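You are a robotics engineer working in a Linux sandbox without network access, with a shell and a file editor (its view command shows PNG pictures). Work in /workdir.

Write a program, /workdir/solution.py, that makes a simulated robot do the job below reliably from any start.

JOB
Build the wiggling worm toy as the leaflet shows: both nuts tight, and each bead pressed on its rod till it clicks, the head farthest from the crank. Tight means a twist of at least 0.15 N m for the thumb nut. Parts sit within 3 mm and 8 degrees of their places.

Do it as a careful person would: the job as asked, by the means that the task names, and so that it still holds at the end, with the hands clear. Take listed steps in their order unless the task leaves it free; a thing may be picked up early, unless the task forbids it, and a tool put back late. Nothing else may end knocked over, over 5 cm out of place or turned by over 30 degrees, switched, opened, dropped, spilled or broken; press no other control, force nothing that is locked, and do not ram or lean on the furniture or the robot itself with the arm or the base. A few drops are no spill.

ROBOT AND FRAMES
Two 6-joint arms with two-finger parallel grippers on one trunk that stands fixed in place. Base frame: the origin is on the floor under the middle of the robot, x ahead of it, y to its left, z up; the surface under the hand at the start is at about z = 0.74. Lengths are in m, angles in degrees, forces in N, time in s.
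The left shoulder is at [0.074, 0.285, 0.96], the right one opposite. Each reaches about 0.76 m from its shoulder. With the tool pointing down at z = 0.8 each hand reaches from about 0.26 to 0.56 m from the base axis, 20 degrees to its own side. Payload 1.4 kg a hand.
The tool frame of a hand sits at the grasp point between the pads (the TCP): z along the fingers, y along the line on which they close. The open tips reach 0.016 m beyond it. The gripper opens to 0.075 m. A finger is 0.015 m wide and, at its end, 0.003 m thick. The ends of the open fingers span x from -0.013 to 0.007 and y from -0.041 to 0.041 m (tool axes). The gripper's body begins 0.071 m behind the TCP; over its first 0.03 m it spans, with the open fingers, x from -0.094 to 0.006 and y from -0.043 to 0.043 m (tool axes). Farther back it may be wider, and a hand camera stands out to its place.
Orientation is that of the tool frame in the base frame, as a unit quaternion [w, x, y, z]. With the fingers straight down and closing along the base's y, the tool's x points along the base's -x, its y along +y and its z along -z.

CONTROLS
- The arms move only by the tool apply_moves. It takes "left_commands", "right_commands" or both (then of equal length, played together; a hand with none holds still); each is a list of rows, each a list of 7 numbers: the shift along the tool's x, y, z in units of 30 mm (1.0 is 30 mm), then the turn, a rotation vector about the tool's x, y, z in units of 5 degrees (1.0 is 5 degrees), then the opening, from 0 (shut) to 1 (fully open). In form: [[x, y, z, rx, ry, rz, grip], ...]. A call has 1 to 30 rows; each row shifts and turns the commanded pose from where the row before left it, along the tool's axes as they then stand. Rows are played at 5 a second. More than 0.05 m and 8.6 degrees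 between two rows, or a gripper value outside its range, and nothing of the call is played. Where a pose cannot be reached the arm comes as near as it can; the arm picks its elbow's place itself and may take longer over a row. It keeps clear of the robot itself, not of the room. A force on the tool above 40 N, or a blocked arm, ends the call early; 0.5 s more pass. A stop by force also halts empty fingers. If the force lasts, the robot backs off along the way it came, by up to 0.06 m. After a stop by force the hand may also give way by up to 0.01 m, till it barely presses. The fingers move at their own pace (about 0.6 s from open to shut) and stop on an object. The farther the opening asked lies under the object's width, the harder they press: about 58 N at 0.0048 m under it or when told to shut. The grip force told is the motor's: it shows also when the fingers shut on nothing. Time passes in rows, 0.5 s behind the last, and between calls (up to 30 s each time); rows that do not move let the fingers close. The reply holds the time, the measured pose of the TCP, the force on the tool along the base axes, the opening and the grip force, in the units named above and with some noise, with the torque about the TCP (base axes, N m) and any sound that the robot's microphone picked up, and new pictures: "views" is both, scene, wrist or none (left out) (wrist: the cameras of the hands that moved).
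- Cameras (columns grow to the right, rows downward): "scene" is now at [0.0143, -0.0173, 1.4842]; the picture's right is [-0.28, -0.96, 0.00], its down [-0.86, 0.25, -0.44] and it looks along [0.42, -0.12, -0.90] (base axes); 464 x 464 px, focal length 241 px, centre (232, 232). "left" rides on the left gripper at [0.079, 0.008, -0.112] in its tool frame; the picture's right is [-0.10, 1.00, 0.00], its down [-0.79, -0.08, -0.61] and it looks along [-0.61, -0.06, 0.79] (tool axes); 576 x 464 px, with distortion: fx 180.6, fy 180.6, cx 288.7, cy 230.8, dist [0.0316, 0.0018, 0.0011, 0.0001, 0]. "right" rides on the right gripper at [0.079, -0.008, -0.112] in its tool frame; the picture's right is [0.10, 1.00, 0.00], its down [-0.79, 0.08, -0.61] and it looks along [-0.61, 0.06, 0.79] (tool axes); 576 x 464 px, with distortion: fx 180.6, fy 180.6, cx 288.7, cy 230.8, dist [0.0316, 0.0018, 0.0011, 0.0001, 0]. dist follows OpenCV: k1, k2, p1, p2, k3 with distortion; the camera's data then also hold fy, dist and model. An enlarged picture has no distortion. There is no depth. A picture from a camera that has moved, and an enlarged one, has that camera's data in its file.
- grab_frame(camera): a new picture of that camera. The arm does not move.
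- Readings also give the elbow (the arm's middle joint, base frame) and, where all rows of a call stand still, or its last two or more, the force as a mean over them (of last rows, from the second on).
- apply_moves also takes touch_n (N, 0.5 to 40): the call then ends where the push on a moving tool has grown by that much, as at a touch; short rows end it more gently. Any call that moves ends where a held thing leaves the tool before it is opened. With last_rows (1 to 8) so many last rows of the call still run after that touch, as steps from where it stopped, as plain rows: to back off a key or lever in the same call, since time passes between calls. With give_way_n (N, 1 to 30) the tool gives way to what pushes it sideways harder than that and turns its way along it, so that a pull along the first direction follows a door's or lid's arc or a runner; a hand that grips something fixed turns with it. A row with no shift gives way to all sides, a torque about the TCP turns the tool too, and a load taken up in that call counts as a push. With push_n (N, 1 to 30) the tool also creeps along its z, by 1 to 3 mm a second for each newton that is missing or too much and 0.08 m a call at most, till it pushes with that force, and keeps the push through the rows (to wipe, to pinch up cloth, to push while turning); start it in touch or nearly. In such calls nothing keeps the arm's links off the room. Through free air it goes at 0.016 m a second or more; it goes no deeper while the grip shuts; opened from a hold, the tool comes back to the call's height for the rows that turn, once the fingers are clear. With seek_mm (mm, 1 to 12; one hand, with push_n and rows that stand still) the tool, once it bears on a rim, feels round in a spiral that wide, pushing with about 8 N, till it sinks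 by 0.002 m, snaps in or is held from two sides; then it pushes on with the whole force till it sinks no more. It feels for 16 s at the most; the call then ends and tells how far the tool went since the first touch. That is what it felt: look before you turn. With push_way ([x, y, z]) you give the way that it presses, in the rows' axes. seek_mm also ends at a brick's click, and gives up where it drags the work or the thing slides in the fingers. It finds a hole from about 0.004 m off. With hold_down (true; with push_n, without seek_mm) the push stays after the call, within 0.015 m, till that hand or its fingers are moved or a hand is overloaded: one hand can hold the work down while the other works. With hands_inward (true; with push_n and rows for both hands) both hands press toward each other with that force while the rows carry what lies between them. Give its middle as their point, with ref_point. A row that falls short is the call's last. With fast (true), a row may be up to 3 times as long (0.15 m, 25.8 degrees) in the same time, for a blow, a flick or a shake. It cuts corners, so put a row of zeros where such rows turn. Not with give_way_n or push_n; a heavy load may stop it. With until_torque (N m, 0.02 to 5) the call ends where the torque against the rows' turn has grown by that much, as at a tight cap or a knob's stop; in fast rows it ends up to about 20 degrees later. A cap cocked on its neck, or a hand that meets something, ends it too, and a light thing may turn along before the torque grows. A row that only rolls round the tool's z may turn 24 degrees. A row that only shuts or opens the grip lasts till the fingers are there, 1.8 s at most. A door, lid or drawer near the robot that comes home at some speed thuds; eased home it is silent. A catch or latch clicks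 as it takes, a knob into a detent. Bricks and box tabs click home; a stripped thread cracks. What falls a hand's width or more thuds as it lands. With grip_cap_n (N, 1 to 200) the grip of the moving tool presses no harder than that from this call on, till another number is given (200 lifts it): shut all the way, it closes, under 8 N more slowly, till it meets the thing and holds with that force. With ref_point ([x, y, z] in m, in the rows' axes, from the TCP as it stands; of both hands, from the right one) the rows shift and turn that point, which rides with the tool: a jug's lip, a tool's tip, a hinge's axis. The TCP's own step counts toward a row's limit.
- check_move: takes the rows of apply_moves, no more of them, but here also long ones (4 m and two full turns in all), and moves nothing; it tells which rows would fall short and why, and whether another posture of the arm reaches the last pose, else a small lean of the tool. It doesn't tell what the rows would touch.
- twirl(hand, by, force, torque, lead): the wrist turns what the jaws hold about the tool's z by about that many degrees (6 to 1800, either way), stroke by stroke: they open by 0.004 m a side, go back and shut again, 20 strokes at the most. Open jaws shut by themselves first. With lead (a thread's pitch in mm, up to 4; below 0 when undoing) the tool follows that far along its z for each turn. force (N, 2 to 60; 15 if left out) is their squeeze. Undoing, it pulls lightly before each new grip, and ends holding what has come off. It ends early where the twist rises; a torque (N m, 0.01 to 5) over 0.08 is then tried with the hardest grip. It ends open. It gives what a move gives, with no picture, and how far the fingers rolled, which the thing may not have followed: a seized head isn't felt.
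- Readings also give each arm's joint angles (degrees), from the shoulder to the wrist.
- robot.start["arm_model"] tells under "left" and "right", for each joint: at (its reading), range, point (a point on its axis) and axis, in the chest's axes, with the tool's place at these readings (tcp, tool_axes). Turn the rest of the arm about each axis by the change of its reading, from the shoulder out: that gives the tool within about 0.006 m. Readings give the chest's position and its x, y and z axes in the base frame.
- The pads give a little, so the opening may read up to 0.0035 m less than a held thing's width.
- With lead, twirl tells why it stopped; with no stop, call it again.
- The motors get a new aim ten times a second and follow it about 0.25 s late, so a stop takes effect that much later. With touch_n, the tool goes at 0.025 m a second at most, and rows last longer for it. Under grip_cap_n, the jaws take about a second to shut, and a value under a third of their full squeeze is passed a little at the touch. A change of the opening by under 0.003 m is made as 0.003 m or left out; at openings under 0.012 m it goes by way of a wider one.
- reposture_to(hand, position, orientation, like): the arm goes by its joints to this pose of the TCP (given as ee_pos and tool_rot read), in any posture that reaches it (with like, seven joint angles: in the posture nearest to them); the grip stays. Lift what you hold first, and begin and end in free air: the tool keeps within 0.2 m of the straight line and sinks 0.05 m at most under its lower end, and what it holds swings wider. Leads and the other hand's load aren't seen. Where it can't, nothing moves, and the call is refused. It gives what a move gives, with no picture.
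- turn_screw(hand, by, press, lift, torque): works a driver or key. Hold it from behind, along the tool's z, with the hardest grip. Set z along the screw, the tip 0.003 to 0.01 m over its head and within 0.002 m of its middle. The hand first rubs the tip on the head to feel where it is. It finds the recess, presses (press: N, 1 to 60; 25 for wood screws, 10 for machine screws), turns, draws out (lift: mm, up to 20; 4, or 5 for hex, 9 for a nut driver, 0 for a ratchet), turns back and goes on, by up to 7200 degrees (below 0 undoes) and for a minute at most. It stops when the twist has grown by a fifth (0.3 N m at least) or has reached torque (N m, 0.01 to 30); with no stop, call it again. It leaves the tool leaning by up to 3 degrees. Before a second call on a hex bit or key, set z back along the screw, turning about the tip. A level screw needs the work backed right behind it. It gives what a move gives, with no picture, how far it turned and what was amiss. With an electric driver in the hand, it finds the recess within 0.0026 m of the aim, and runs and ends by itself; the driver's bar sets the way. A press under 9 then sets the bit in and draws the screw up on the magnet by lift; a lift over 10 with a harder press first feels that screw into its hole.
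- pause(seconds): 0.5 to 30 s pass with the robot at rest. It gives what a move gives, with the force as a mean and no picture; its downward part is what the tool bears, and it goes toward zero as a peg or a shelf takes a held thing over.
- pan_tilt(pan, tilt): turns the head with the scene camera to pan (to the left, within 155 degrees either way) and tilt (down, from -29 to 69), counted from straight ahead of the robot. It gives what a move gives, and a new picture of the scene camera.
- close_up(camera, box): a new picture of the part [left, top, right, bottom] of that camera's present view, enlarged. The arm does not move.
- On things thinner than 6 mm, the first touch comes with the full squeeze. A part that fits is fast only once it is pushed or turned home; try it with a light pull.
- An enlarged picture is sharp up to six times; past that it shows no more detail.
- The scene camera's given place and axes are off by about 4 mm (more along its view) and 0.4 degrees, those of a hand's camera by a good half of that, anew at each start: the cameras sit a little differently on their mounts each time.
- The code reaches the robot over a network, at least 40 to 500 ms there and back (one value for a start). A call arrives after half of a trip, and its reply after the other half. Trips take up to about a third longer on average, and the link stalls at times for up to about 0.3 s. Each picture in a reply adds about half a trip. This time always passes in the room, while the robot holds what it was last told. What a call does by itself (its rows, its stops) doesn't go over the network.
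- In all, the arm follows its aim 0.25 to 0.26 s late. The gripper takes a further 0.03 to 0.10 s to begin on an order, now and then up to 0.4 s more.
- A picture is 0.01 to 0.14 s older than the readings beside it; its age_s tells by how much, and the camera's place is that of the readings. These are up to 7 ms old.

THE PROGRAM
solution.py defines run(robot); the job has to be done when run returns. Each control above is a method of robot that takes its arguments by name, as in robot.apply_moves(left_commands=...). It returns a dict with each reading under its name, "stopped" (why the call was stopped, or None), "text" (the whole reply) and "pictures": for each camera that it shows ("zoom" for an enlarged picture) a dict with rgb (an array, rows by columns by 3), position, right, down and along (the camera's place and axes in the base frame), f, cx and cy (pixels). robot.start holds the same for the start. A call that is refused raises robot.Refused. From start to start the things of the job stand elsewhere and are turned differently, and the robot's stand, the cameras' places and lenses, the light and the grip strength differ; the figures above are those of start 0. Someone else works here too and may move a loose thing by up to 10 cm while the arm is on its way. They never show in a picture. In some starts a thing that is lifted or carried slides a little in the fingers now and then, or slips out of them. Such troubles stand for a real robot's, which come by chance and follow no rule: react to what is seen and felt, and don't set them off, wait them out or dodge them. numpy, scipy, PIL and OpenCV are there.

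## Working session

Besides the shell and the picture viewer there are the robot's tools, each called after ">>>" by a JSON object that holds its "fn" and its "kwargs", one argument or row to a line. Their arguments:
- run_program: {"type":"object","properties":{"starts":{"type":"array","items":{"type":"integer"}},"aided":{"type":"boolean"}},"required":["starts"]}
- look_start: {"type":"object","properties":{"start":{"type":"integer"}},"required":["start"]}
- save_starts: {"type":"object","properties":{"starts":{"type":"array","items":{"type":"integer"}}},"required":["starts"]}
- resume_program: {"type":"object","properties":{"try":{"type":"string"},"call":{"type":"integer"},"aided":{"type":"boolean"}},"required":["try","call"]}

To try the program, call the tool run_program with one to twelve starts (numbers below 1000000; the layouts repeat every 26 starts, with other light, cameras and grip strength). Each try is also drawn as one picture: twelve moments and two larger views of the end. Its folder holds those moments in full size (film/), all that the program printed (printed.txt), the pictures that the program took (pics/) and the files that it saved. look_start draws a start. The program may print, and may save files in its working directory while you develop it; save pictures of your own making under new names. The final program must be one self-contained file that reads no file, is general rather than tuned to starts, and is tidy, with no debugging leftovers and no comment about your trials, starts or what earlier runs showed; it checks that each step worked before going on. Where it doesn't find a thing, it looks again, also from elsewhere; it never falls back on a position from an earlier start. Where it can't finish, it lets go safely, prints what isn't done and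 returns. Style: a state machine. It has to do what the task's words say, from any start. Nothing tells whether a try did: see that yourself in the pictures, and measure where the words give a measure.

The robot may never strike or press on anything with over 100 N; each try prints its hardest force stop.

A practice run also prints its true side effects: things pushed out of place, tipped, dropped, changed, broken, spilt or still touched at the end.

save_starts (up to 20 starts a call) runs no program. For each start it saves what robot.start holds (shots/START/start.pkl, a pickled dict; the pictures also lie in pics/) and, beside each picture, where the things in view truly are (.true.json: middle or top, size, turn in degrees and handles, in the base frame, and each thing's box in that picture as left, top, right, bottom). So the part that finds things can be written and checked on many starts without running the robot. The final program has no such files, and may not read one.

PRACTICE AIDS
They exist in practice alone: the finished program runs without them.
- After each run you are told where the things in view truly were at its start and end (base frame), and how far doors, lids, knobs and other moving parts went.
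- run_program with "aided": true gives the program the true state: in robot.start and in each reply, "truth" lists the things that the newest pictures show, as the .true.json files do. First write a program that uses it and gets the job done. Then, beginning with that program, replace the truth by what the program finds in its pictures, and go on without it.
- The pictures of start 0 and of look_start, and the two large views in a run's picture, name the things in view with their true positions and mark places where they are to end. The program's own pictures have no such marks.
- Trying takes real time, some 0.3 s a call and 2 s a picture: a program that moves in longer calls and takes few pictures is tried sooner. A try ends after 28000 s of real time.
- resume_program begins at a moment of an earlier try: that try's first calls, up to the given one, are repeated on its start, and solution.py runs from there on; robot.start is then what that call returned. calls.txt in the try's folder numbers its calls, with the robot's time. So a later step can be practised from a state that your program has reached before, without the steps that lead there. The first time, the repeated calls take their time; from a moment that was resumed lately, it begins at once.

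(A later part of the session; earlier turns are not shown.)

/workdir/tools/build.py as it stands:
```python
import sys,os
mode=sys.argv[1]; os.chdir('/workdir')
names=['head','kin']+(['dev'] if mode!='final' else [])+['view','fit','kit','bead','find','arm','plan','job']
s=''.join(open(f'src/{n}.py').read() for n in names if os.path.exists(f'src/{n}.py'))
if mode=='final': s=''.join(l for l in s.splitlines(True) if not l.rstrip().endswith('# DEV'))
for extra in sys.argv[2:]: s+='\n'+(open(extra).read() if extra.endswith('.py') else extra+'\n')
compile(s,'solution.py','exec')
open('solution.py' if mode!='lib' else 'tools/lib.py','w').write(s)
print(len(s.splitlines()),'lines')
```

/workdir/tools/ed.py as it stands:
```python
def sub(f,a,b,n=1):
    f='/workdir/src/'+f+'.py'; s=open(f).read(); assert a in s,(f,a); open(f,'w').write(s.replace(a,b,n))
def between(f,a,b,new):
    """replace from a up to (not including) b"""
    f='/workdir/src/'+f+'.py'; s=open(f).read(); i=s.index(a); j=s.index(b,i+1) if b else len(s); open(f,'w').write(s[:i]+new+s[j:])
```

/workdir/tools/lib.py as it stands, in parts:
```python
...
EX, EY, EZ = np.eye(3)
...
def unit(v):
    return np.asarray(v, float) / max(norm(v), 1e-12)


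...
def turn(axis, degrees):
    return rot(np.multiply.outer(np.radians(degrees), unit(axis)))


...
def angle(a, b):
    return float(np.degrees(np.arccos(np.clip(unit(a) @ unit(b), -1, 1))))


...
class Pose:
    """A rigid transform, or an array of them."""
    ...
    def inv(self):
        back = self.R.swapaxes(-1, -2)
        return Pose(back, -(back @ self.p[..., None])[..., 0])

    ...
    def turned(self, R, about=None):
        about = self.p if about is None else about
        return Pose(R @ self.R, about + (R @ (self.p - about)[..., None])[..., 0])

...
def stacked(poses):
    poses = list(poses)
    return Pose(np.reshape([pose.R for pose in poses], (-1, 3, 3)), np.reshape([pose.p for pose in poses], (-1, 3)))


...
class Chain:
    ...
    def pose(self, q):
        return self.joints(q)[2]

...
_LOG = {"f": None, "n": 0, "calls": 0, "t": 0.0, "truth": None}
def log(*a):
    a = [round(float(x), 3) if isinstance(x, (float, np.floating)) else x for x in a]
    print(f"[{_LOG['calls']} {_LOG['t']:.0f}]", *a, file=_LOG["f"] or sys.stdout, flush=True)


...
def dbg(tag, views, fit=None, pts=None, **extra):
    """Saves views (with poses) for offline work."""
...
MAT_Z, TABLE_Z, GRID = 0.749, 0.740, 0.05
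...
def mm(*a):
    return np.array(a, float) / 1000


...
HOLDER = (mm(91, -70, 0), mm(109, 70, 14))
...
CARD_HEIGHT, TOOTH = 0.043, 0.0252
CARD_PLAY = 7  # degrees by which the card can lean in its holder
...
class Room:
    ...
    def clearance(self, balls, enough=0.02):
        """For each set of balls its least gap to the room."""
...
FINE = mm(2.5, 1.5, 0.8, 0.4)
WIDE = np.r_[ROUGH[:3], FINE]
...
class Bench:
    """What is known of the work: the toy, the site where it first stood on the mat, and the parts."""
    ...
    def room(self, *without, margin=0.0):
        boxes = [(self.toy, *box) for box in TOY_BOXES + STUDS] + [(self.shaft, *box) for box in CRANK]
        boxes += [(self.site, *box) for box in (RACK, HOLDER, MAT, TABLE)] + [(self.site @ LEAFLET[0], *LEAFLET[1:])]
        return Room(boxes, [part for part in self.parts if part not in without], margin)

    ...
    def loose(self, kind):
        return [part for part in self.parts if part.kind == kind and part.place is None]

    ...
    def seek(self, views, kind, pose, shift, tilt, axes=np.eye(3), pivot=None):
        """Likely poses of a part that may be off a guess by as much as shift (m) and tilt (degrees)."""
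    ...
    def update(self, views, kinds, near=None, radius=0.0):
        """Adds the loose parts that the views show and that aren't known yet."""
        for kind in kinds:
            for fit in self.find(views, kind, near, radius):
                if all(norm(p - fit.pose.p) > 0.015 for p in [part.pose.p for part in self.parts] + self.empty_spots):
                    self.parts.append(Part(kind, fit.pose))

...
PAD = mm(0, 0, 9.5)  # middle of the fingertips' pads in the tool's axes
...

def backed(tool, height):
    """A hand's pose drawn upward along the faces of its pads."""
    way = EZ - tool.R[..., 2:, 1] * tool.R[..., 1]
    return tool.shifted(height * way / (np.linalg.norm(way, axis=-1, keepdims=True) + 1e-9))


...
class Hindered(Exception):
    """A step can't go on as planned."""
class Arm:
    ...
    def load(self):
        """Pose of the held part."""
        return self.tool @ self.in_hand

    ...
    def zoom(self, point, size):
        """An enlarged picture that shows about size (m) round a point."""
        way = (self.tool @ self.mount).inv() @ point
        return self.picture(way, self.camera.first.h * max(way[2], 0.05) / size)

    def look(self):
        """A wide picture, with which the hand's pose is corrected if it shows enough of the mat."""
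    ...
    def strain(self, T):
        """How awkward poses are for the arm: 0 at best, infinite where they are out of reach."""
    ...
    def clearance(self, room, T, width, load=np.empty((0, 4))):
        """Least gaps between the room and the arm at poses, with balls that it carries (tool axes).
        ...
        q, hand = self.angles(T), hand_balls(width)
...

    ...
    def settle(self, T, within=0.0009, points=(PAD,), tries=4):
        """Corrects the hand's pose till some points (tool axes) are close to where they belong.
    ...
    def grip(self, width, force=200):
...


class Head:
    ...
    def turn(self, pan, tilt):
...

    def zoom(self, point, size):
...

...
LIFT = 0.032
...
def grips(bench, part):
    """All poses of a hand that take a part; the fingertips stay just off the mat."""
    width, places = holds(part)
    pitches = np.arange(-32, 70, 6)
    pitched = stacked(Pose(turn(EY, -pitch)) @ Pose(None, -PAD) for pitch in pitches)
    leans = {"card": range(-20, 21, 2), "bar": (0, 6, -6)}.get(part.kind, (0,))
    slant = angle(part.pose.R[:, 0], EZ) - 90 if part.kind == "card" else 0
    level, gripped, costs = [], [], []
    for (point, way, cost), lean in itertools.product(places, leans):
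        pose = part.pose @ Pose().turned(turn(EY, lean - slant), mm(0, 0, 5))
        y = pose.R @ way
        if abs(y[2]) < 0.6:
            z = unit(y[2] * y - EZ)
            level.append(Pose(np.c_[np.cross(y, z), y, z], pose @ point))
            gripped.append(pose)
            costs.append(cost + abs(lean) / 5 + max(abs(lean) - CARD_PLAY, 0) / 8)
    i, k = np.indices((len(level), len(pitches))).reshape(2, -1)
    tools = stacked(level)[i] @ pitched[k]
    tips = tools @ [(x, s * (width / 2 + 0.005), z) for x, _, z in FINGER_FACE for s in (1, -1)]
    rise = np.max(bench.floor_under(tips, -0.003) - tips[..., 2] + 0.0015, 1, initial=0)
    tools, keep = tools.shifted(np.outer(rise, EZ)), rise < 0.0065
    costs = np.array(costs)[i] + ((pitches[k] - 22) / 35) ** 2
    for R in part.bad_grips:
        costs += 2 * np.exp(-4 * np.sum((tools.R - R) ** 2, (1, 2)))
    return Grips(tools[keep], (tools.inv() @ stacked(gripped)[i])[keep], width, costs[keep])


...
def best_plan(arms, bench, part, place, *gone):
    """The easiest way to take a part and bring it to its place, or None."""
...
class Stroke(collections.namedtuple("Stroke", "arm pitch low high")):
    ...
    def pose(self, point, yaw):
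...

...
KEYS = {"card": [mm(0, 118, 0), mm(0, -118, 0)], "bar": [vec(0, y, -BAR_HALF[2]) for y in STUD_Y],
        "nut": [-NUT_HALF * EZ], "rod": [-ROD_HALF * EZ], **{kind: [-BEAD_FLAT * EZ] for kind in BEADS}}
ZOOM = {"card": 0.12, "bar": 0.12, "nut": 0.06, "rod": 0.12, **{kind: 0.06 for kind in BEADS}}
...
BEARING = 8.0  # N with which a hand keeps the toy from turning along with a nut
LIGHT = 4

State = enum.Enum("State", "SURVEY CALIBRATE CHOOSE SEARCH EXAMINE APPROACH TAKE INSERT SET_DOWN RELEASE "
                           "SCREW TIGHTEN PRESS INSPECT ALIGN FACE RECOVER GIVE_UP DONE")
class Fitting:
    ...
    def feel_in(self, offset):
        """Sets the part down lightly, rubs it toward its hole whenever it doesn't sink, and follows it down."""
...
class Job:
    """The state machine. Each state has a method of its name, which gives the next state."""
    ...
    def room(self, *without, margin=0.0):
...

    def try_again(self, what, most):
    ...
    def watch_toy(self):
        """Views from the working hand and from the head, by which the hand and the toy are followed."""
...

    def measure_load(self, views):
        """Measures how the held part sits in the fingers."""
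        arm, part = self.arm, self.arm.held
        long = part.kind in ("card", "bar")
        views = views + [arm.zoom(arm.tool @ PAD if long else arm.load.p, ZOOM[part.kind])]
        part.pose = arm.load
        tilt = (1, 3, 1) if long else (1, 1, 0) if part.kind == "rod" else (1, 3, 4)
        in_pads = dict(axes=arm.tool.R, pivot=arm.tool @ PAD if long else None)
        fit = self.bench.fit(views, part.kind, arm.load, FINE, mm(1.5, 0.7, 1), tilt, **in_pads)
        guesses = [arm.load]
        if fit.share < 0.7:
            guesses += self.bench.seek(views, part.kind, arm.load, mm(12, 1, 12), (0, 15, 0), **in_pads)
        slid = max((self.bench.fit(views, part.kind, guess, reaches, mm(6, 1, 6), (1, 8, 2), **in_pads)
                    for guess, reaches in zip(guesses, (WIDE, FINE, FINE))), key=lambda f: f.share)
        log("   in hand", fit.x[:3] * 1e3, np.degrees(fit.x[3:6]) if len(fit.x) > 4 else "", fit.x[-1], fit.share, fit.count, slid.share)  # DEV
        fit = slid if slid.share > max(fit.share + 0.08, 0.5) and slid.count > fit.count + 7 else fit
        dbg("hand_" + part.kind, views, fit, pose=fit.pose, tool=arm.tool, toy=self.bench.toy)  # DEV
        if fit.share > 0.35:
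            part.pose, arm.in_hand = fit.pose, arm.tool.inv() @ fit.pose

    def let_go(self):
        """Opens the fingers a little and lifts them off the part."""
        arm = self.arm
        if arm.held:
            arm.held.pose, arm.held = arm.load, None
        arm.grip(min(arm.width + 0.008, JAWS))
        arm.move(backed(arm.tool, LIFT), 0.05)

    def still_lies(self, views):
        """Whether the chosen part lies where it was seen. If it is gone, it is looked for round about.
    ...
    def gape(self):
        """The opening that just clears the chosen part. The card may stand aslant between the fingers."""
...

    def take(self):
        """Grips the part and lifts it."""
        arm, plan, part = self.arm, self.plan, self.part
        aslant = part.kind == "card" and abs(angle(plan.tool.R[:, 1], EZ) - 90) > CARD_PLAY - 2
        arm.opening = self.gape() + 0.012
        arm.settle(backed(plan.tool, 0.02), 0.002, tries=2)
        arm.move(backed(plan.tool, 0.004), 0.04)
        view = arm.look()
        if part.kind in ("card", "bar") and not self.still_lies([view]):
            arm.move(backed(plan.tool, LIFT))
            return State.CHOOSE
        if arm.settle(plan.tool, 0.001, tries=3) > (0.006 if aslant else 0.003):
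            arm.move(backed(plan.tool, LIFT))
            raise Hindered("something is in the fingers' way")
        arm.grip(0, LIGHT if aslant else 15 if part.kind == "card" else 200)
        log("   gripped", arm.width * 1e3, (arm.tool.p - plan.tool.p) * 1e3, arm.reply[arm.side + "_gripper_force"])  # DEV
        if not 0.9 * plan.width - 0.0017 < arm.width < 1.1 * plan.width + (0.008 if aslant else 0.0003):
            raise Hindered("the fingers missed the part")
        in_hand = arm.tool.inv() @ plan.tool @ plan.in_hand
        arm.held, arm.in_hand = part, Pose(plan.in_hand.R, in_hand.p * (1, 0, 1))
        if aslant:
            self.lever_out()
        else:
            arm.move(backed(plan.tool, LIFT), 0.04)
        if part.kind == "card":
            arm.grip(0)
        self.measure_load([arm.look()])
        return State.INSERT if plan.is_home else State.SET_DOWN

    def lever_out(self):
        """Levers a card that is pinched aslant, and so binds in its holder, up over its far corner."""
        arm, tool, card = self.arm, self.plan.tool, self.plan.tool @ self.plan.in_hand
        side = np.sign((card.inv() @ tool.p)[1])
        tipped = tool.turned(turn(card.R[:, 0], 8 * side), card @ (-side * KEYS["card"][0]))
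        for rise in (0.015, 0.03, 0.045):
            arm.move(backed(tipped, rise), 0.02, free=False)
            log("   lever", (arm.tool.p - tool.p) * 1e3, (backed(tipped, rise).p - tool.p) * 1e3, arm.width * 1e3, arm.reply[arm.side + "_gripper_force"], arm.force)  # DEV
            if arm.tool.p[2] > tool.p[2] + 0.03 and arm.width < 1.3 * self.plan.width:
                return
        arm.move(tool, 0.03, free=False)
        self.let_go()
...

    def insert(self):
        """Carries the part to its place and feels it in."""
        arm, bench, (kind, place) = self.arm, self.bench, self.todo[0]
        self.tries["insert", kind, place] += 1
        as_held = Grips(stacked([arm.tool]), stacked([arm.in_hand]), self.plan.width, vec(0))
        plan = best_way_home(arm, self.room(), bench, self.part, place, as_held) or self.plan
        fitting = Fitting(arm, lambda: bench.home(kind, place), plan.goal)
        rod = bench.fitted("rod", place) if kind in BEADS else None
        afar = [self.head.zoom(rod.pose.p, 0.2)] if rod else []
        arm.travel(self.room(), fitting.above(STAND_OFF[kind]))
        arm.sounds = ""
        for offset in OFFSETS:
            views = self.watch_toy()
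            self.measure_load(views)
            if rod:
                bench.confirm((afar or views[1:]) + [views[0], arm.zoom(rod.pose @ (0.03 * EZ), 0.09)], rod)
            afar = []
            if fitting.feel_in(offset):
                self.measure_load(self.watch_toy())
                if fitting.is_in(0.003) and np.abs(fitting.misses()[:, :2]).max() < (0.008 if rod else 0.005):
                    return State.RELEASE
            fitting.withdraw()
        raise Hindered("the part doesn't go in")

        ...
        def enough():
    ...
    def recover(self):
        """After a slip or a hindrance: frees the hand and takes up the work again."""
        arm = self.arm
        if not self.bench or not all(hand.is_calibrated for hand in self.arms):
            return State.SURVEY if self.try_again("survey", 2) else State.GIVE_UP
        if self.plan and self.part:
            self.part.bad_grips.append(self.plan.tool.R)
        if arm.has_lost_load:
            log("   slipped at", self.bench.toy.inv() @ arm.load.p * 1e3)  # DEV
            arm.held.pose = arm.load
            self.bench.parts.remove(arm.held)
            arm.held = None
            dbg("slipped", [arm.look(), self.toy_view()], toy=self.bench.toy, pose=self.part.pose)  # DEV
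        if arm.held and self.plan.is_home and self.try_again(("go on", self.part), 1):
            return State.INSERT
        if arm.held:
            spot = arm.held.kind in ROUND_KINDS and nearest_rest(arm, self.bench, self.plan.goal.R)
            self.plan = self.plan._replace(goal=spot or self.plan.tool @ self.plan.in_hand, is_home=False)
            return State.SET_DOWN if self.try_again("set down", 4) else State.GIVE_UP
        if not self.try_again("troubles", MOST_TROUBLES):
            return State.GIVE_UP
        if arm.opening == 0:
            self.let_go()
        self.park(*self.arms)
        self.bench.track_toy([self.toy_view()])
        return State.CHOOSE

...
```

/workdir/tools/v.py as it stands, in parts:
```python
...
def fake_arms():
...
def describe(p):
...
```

```bash
cd /workdir/tools && cat ed.py && cat > e1.py <<'E'
from ed import *
sub('job','LIGHT = 4\n','LIGHT = 2.5  # N of a pinch that doesn\'t wedge the card in its holder\n')
between('job','    def measure_load(self, views):','    def let_go(self):','''    def measure_load(self, views):
        """Measures how the held part sits in the fingers. Tells whether the views show it well enough."""
        arm, part = self.arm, self.arm.held
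        long = part.kind in ("card", "bar")
        views = views + [arm.zoom(arm.tool @ PAD if long else arm.load.p, ZOOM[part.kind])]
        part.pose = arm.load
        tilt = (1, 3, 1) if long else (1, 1, 0) if part.kind == "rod" else (1, 3, 4)
        in_pads = dict(axes=hanging(arm.tool.R[:, 1]), pivot=arm.tool @ PAD if long else None)
        fit = self.bench.fit(views, part.kind, arm.load, FINE, mm(1.3, 0.7, 1.2), tilt, **in_pads)
        guesses = [arm.load]
        if fit.share < 0.7:
            guesses += self.bench.seek(views, part.kind, arm.load, mm(11, 1, 20 if long else 14), (0, 15, 0), **in_pads)
        slid = max((self.bench.fit(views, part.kind, guess, reaches, mm(6, 1, 6), (1, 8, 2), **in_pads)
                    for guess, reaches in zip(guesses, (WIDE, FINE, FINE))), key=lambda f: f.share)
        log("   in hand", fit.x[:3] * 1e3, np.degrees(fit.x[3:6]) if len(fit.x) > 4 else "", (arm.load.inv() @ slid.pose).p * 1e3, fit.share, fit.count, slid.share)  # DEV
        fit = slid if slid.share > max(fit.share + 0.08, 0.5) and slid.count > fit.count + 7 else fit
        dbg("hand_" + part.kind, views, fit, pose=fit.pose, tool=arm.tool, toy=self.bench.toy, before=arm.load)  # DEV
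        if fit.share < (0.5 if long else 0.35):
            return False
        part.pose, arm.in_hand = fit.pose, arm.tool.inv() @ fit.pose
        return True

''')
between('job','    def take(self):','    def insert(self):','''    def take(self):
        """Grips the part and lifts it."""
        arm, plan, part, is_card = self.arm, self.plan, self.part, self.part.kind == "card"
        arm.opening = self.gape() + 0.012
        arm.settle(backed(plan.tool, 0.02), 0.002, tries=2)
        arm.move(backed(plan.tool, 0.004), 0.04)
        view = arm.look()
        if part.kind in ("card", "bar") and not self.still_lies([view]):
            arm.move(backed(plan.tool, LIFT))
            return State.CHOOSE
        if arm.settle(plan.tool, 0.001, tries=3) > (0.006 if is_card else 0.003):
            arm.move(backed(plan.tool, LIFT))
            raise Hindered("something is in the fingers' way")
        arm.grip(0, LIGHT if is_card else 200)
        log("   gripped", arm.width * 1e3, (arm.tool.p - plan.tool.p) * 1e3, arm.reply[arm.side + "_gripper_force"])  # DEV
        if not 0.9 * plan.width - 0.0017 < arm.width < 1.1 * plan.width + (0.008 if is_card else 0.0003):
            raise Hindered("the fingers missed the part")
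        in_hand = arm.tool.inv() @ plan.tool @ plan.in_hand
        arm.held, arm.in_hand = part, Pose(plan.in_hand.R, in_hand.p * (1, 0, 1))
        if is_card:
            self.lever_out()
        else:
            arm.move(backed(plan.tool, LIFT), 0.04)
            self.measure_load([arm.look()])
        return State.INSERT if plan.is_home else State.SET_DOWN

    def lever_out(self):
        """Levers the card, which binds in its holder if it is pinched aslant, up over its far corner."""
        arm, tool, card = self.arm, self.plan.tool, self.plan.tool @ self.plan.in_hand
        side = np.copysign(1, (card.inv() @ tool.p)[1])
        tipped = tool.turned(turn(card.R[:, 0], 8 * side), card @ (-side * KEYS["card"][0]))
        for rise in mm(25, 35, 45, 55, 65):
            arm.move(backed(tipped, rise), 0.02, free=False)
            log("   lever", (arm.tool.p - tool.p) * 1e3, (backed(tipped, rise).p - tool.p) * 1e3, arm.width * 1e3, arm.reply[arm.side + "_gripper_force"], arm.force)  # DEV
            if self.measure_load([arm.look(), self.head.zoom(arm.load.p, 0.32)]):
                if (arm.load @ KEYS["card"])[:, 2].min() > MAT_Z + HOLDER[1][2]:
                    return arm.grip(0)
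        arm.move(tool, 0.03, free=False)
        self.let_go()
        raise Hindered("the card sticks in its holder")

''')
sub('job','''            if fitting.feel_in(offset):
                self.measure_load(self.watch_toy())
                if fitting''','''            if fitting.feel_in(offset) and self.measure_load(self.watch_toy()):
                if fitting''')
sub('job','self.try_again(("go on", self.part), 1)','self.try_again(("go on", self.part), 3 if arm.held.kind == "card" else 1)')
sub('plan','''            z = unit(y[2] * y - EZ)
            level.append(Pose(np.c_[np.cross(y, z), y, z], pose @ point))
''','''            level.append(Pose(hanging(y), pose @ point))
''')
sub('plan','max(abs(lean) - CARD_PLAY, 0) / 8','max(abs(lean) - CARD_PLAY, 0) * (0.58 - 6 * abs(point[1]))')
sub('arm','''def backed(tool, height):''','''def hanging(y):
    """Axes of a hand that closes along y and points down as steeply as it then can."""
    z = unit(y[2] * y - EZ)
    return np.c_[np.cross(y, z), y, z]


def backed(tool, height):''')
E
python3 e1.py
cat > ../exp/e31.py <<'E'


_S = int(os.getcwd().split("start")[-1]) if "start" in os.getcwd() else 0
LIGHT = (2, 3, 1.5)[_S // 26 % 3]


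def _truths():
    return [(t["centre"], t.get("tilt"), t.get("yaw")) for t in _LOG["truth"] or [] if "card" in t["name"] or "frame" in t["name"]]


def _lever(self):
    arm, move = self.arm, self.arm.move

    def watched(*a, **k):
        r = move(*a, **k)
        v = self.head.zoom(arm.tool.p, 0.3)
        log("   TRUE", _truths())
        return r
    self.head.zoom(arm.tool.p, 0.3)
    log("   TRUE", LIGHT, _truths(), "k", round((arm.in_hand.inv() @ PAD)[1] / TOOTH))
    if arm.reply[arm.side + "_gripper_force"] > 8:
        arm.grip(0, LIGHT + 0.1)
        log("   TRUE again", arm.width * 1e3, arm.reply[arm.side + "_gripper_force"])
    arm.move = watched
    try:
        return _old_lever(self)
    finally:
        del arm.move


_old_lever, Job.lever_out = Job.lever_out, _lever
E
cd .. && python3 tools/build.py lib && cd tools && cat > t.py <<'E'
from v import *
lib.log=lambda *a:0
A=fake_arms()
for run in sorted(glob.glob('/workdir/runs/030*')+glob.glob('/workdir/runs/028*')):
    run=run.split('/')[-1]
    V,e=views(run,'survey'); b=Bench(e['toy']); b.update(V,['card','rod'])
    card=b.loose('card')[0]; p=best_plan(A,b,card,0)
    tool=p.tool; c=tool@p.in_hand; side=np.copysign(1,(c.inv()@tool.p)[1]); tipped=tool.turned(turn(c.R[:,0],8*side),c@(-side*KEYS['card'][0]))
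    T=stacked(backed(tipped,r) for r in mm(0,25,65))
    print(run,card.pose.p[:2],describe(p),'k',round((p.in_hand.inv()@PAD)[1]/TOOTH),side,p.arm.strain(T),p.arm.clearance(b.room(card),T,.003)*1e3)
E
python3 t.py
```

```text
def sub(f,a,b,n=1):
    f='/workdir/src/'+f+'.py'; s=open(f).read(); assert a in s,(f,a); open(f,'w').write(s.replace(a,b,n))
def between(f,a,b,new):
    """replace from a up to (not including) b"""
    f='/workdir/src/'+f+'.py'; s=open(f).read(); i=s.index(a); j=s.index(b,i+1) if b else len(s); open(f,'w').write(s[:i]+new+s[j:])
2548 lines
028_start103 [ 0.51 -0.02] r2.0/22 k 0 -1.0 [inf inf inf] [20. 20. 20.]
028_start78 [ 0.46 -0.06] r1.8/16 k 0 -1.0 [0.38 0.4  0.47] [20. 20. 20.]
028_start79 [ 0.61 -0.11] r4.7/34l6 k -1 -1.0 [2.79  inf  inf] [20. 20. 20.]
028_start80 [ 0.56 -0.07] r2.9/28 k -1 -1.0 [inf inf inf] [20. 20. 20.]
028_start82 [0.61 0.03] l6.1/34l8 k 2 1.0 [inf inf inf] [20. 20. 20.]
028_start84 [ 0.61 -0.11] r4.9/34l6 k -1 -1.0 [inf inf inf] [20. 20. 20.]
028_start86 [0.51 0.03] l1.9/22 k 0 1.0 [0.78 1.21  inf] [20. 20. 20.]
028_start87 [ 0.66 -0.06] r8.9/28l18 k -3 -1.0 [1.27 1.   0.89] [20. 20. 20.]
028_start92 [ 0.51 -0.11] r2.0/16 k 0 -1.0 [0.48 0.52 0.67] [20. 20. 20.]
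028_start94 [0.51 0.04] l1.9/22 k 0 1.0 [0.69 0.92  inf] [20. 20. 20.]
028_start95 [ 0.61 -0.06] r5.4/34l8 k -1 -1.0 [inf inf inf] [20. 20. 20.]
028_start96 [ 0.66 -0.01] r9.0/34l18 k -3 -1.0 [1.27 0.99 0.87] [20. 20. 20.]
030_start1 [ 0.61 -0.12] r4.5/28l6 k -1 -1.0 [inf inf inf] [20. 20. 20.]
030_start13 [0.61 0.09] l4.9/34l6 k 1 1.0 [inf inf inf] [20. 20. 20.]
030_start18 [ 0.66 -0.02] r9.0/34l18 k -3 -1.0 [1.44 1.06 0.92] [20. 20. 20.]
030_start35 [ 0.66 -0.06] r8.8/34l16 k -3 -1.0 [1.86 1.34 1.22] [20. 20. 20.]
030_start4 [0.61 0.03] l5.7/34l8 k 1 1.0 [inf inf inf] [20. 20. 20.]
030_start44 [ 0.66 -0.02] r9.1/34l18 k -3 -1.0 [1.69 1.14 0.96] [20. 20. 20.]
030_start61 [ 0.66 -0.06] r8.9/28l18 k -3 -1.0 [1.15 0.94 0.85] [20. 20. 20.]
030_start70 [ 0.66 -0.01] r9.7/34l20 k -3 -1.0 [1.23 0.92 0.78] [20. 20. 20.]
030_start9 [ 0.66 -0.06] r8.8/34l16 k -3 -1.0 [1.98 1.38 1.24] [20. 20. 20.]
```

```bash
cd /workdir/tools && cat > e1.py <<'E'
from ed import *
sub('job','''        """Levers the card, which binds in its holder if it is pinched aslant, up over its far corner."""
        arm, tool, card = self.arm, self.plan.tool, self.plan.tool @ self.plan.in_hand
        side = np.copysign(1, (card.inv() @ tool.p)[1])
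        tipped = tool.turned(turn(card.R[:, 0], 8 * side), card @ (-side * KEYS["card"][0]))
''','''        """Draws the card out of its holder. Pinched aslant it binds there, and is levered over its far corner."""
        arm, tool, card = self.arm, self.plan.tool, self.plan.tool @ self.plan.in_hand
        side, tip = np.sign((card.inv() @ tool.p)[1]), np.clip(angle(card.R[:, 2], EZ) - CARD_PLAY - 1, 0, 8)
        tipped = tool.turned(turn(card.R[:, 0], tip * side), card @ (-side * KEYS["card"][0]))
''')
sub('job','lever_out','draw_card',9)
sub('job','mm(25, 35, 45, 55, 65)','mm(28, 38, 48, 58, 68)')
E
python3 e1.py; cd ..; sed -i 's/lever_out/draw_card/g' exp/e31.py; python3 tools/build.py dev exp/e31.py 'STOP_AT=("bar",0)'
```

```text
2582 lines
```

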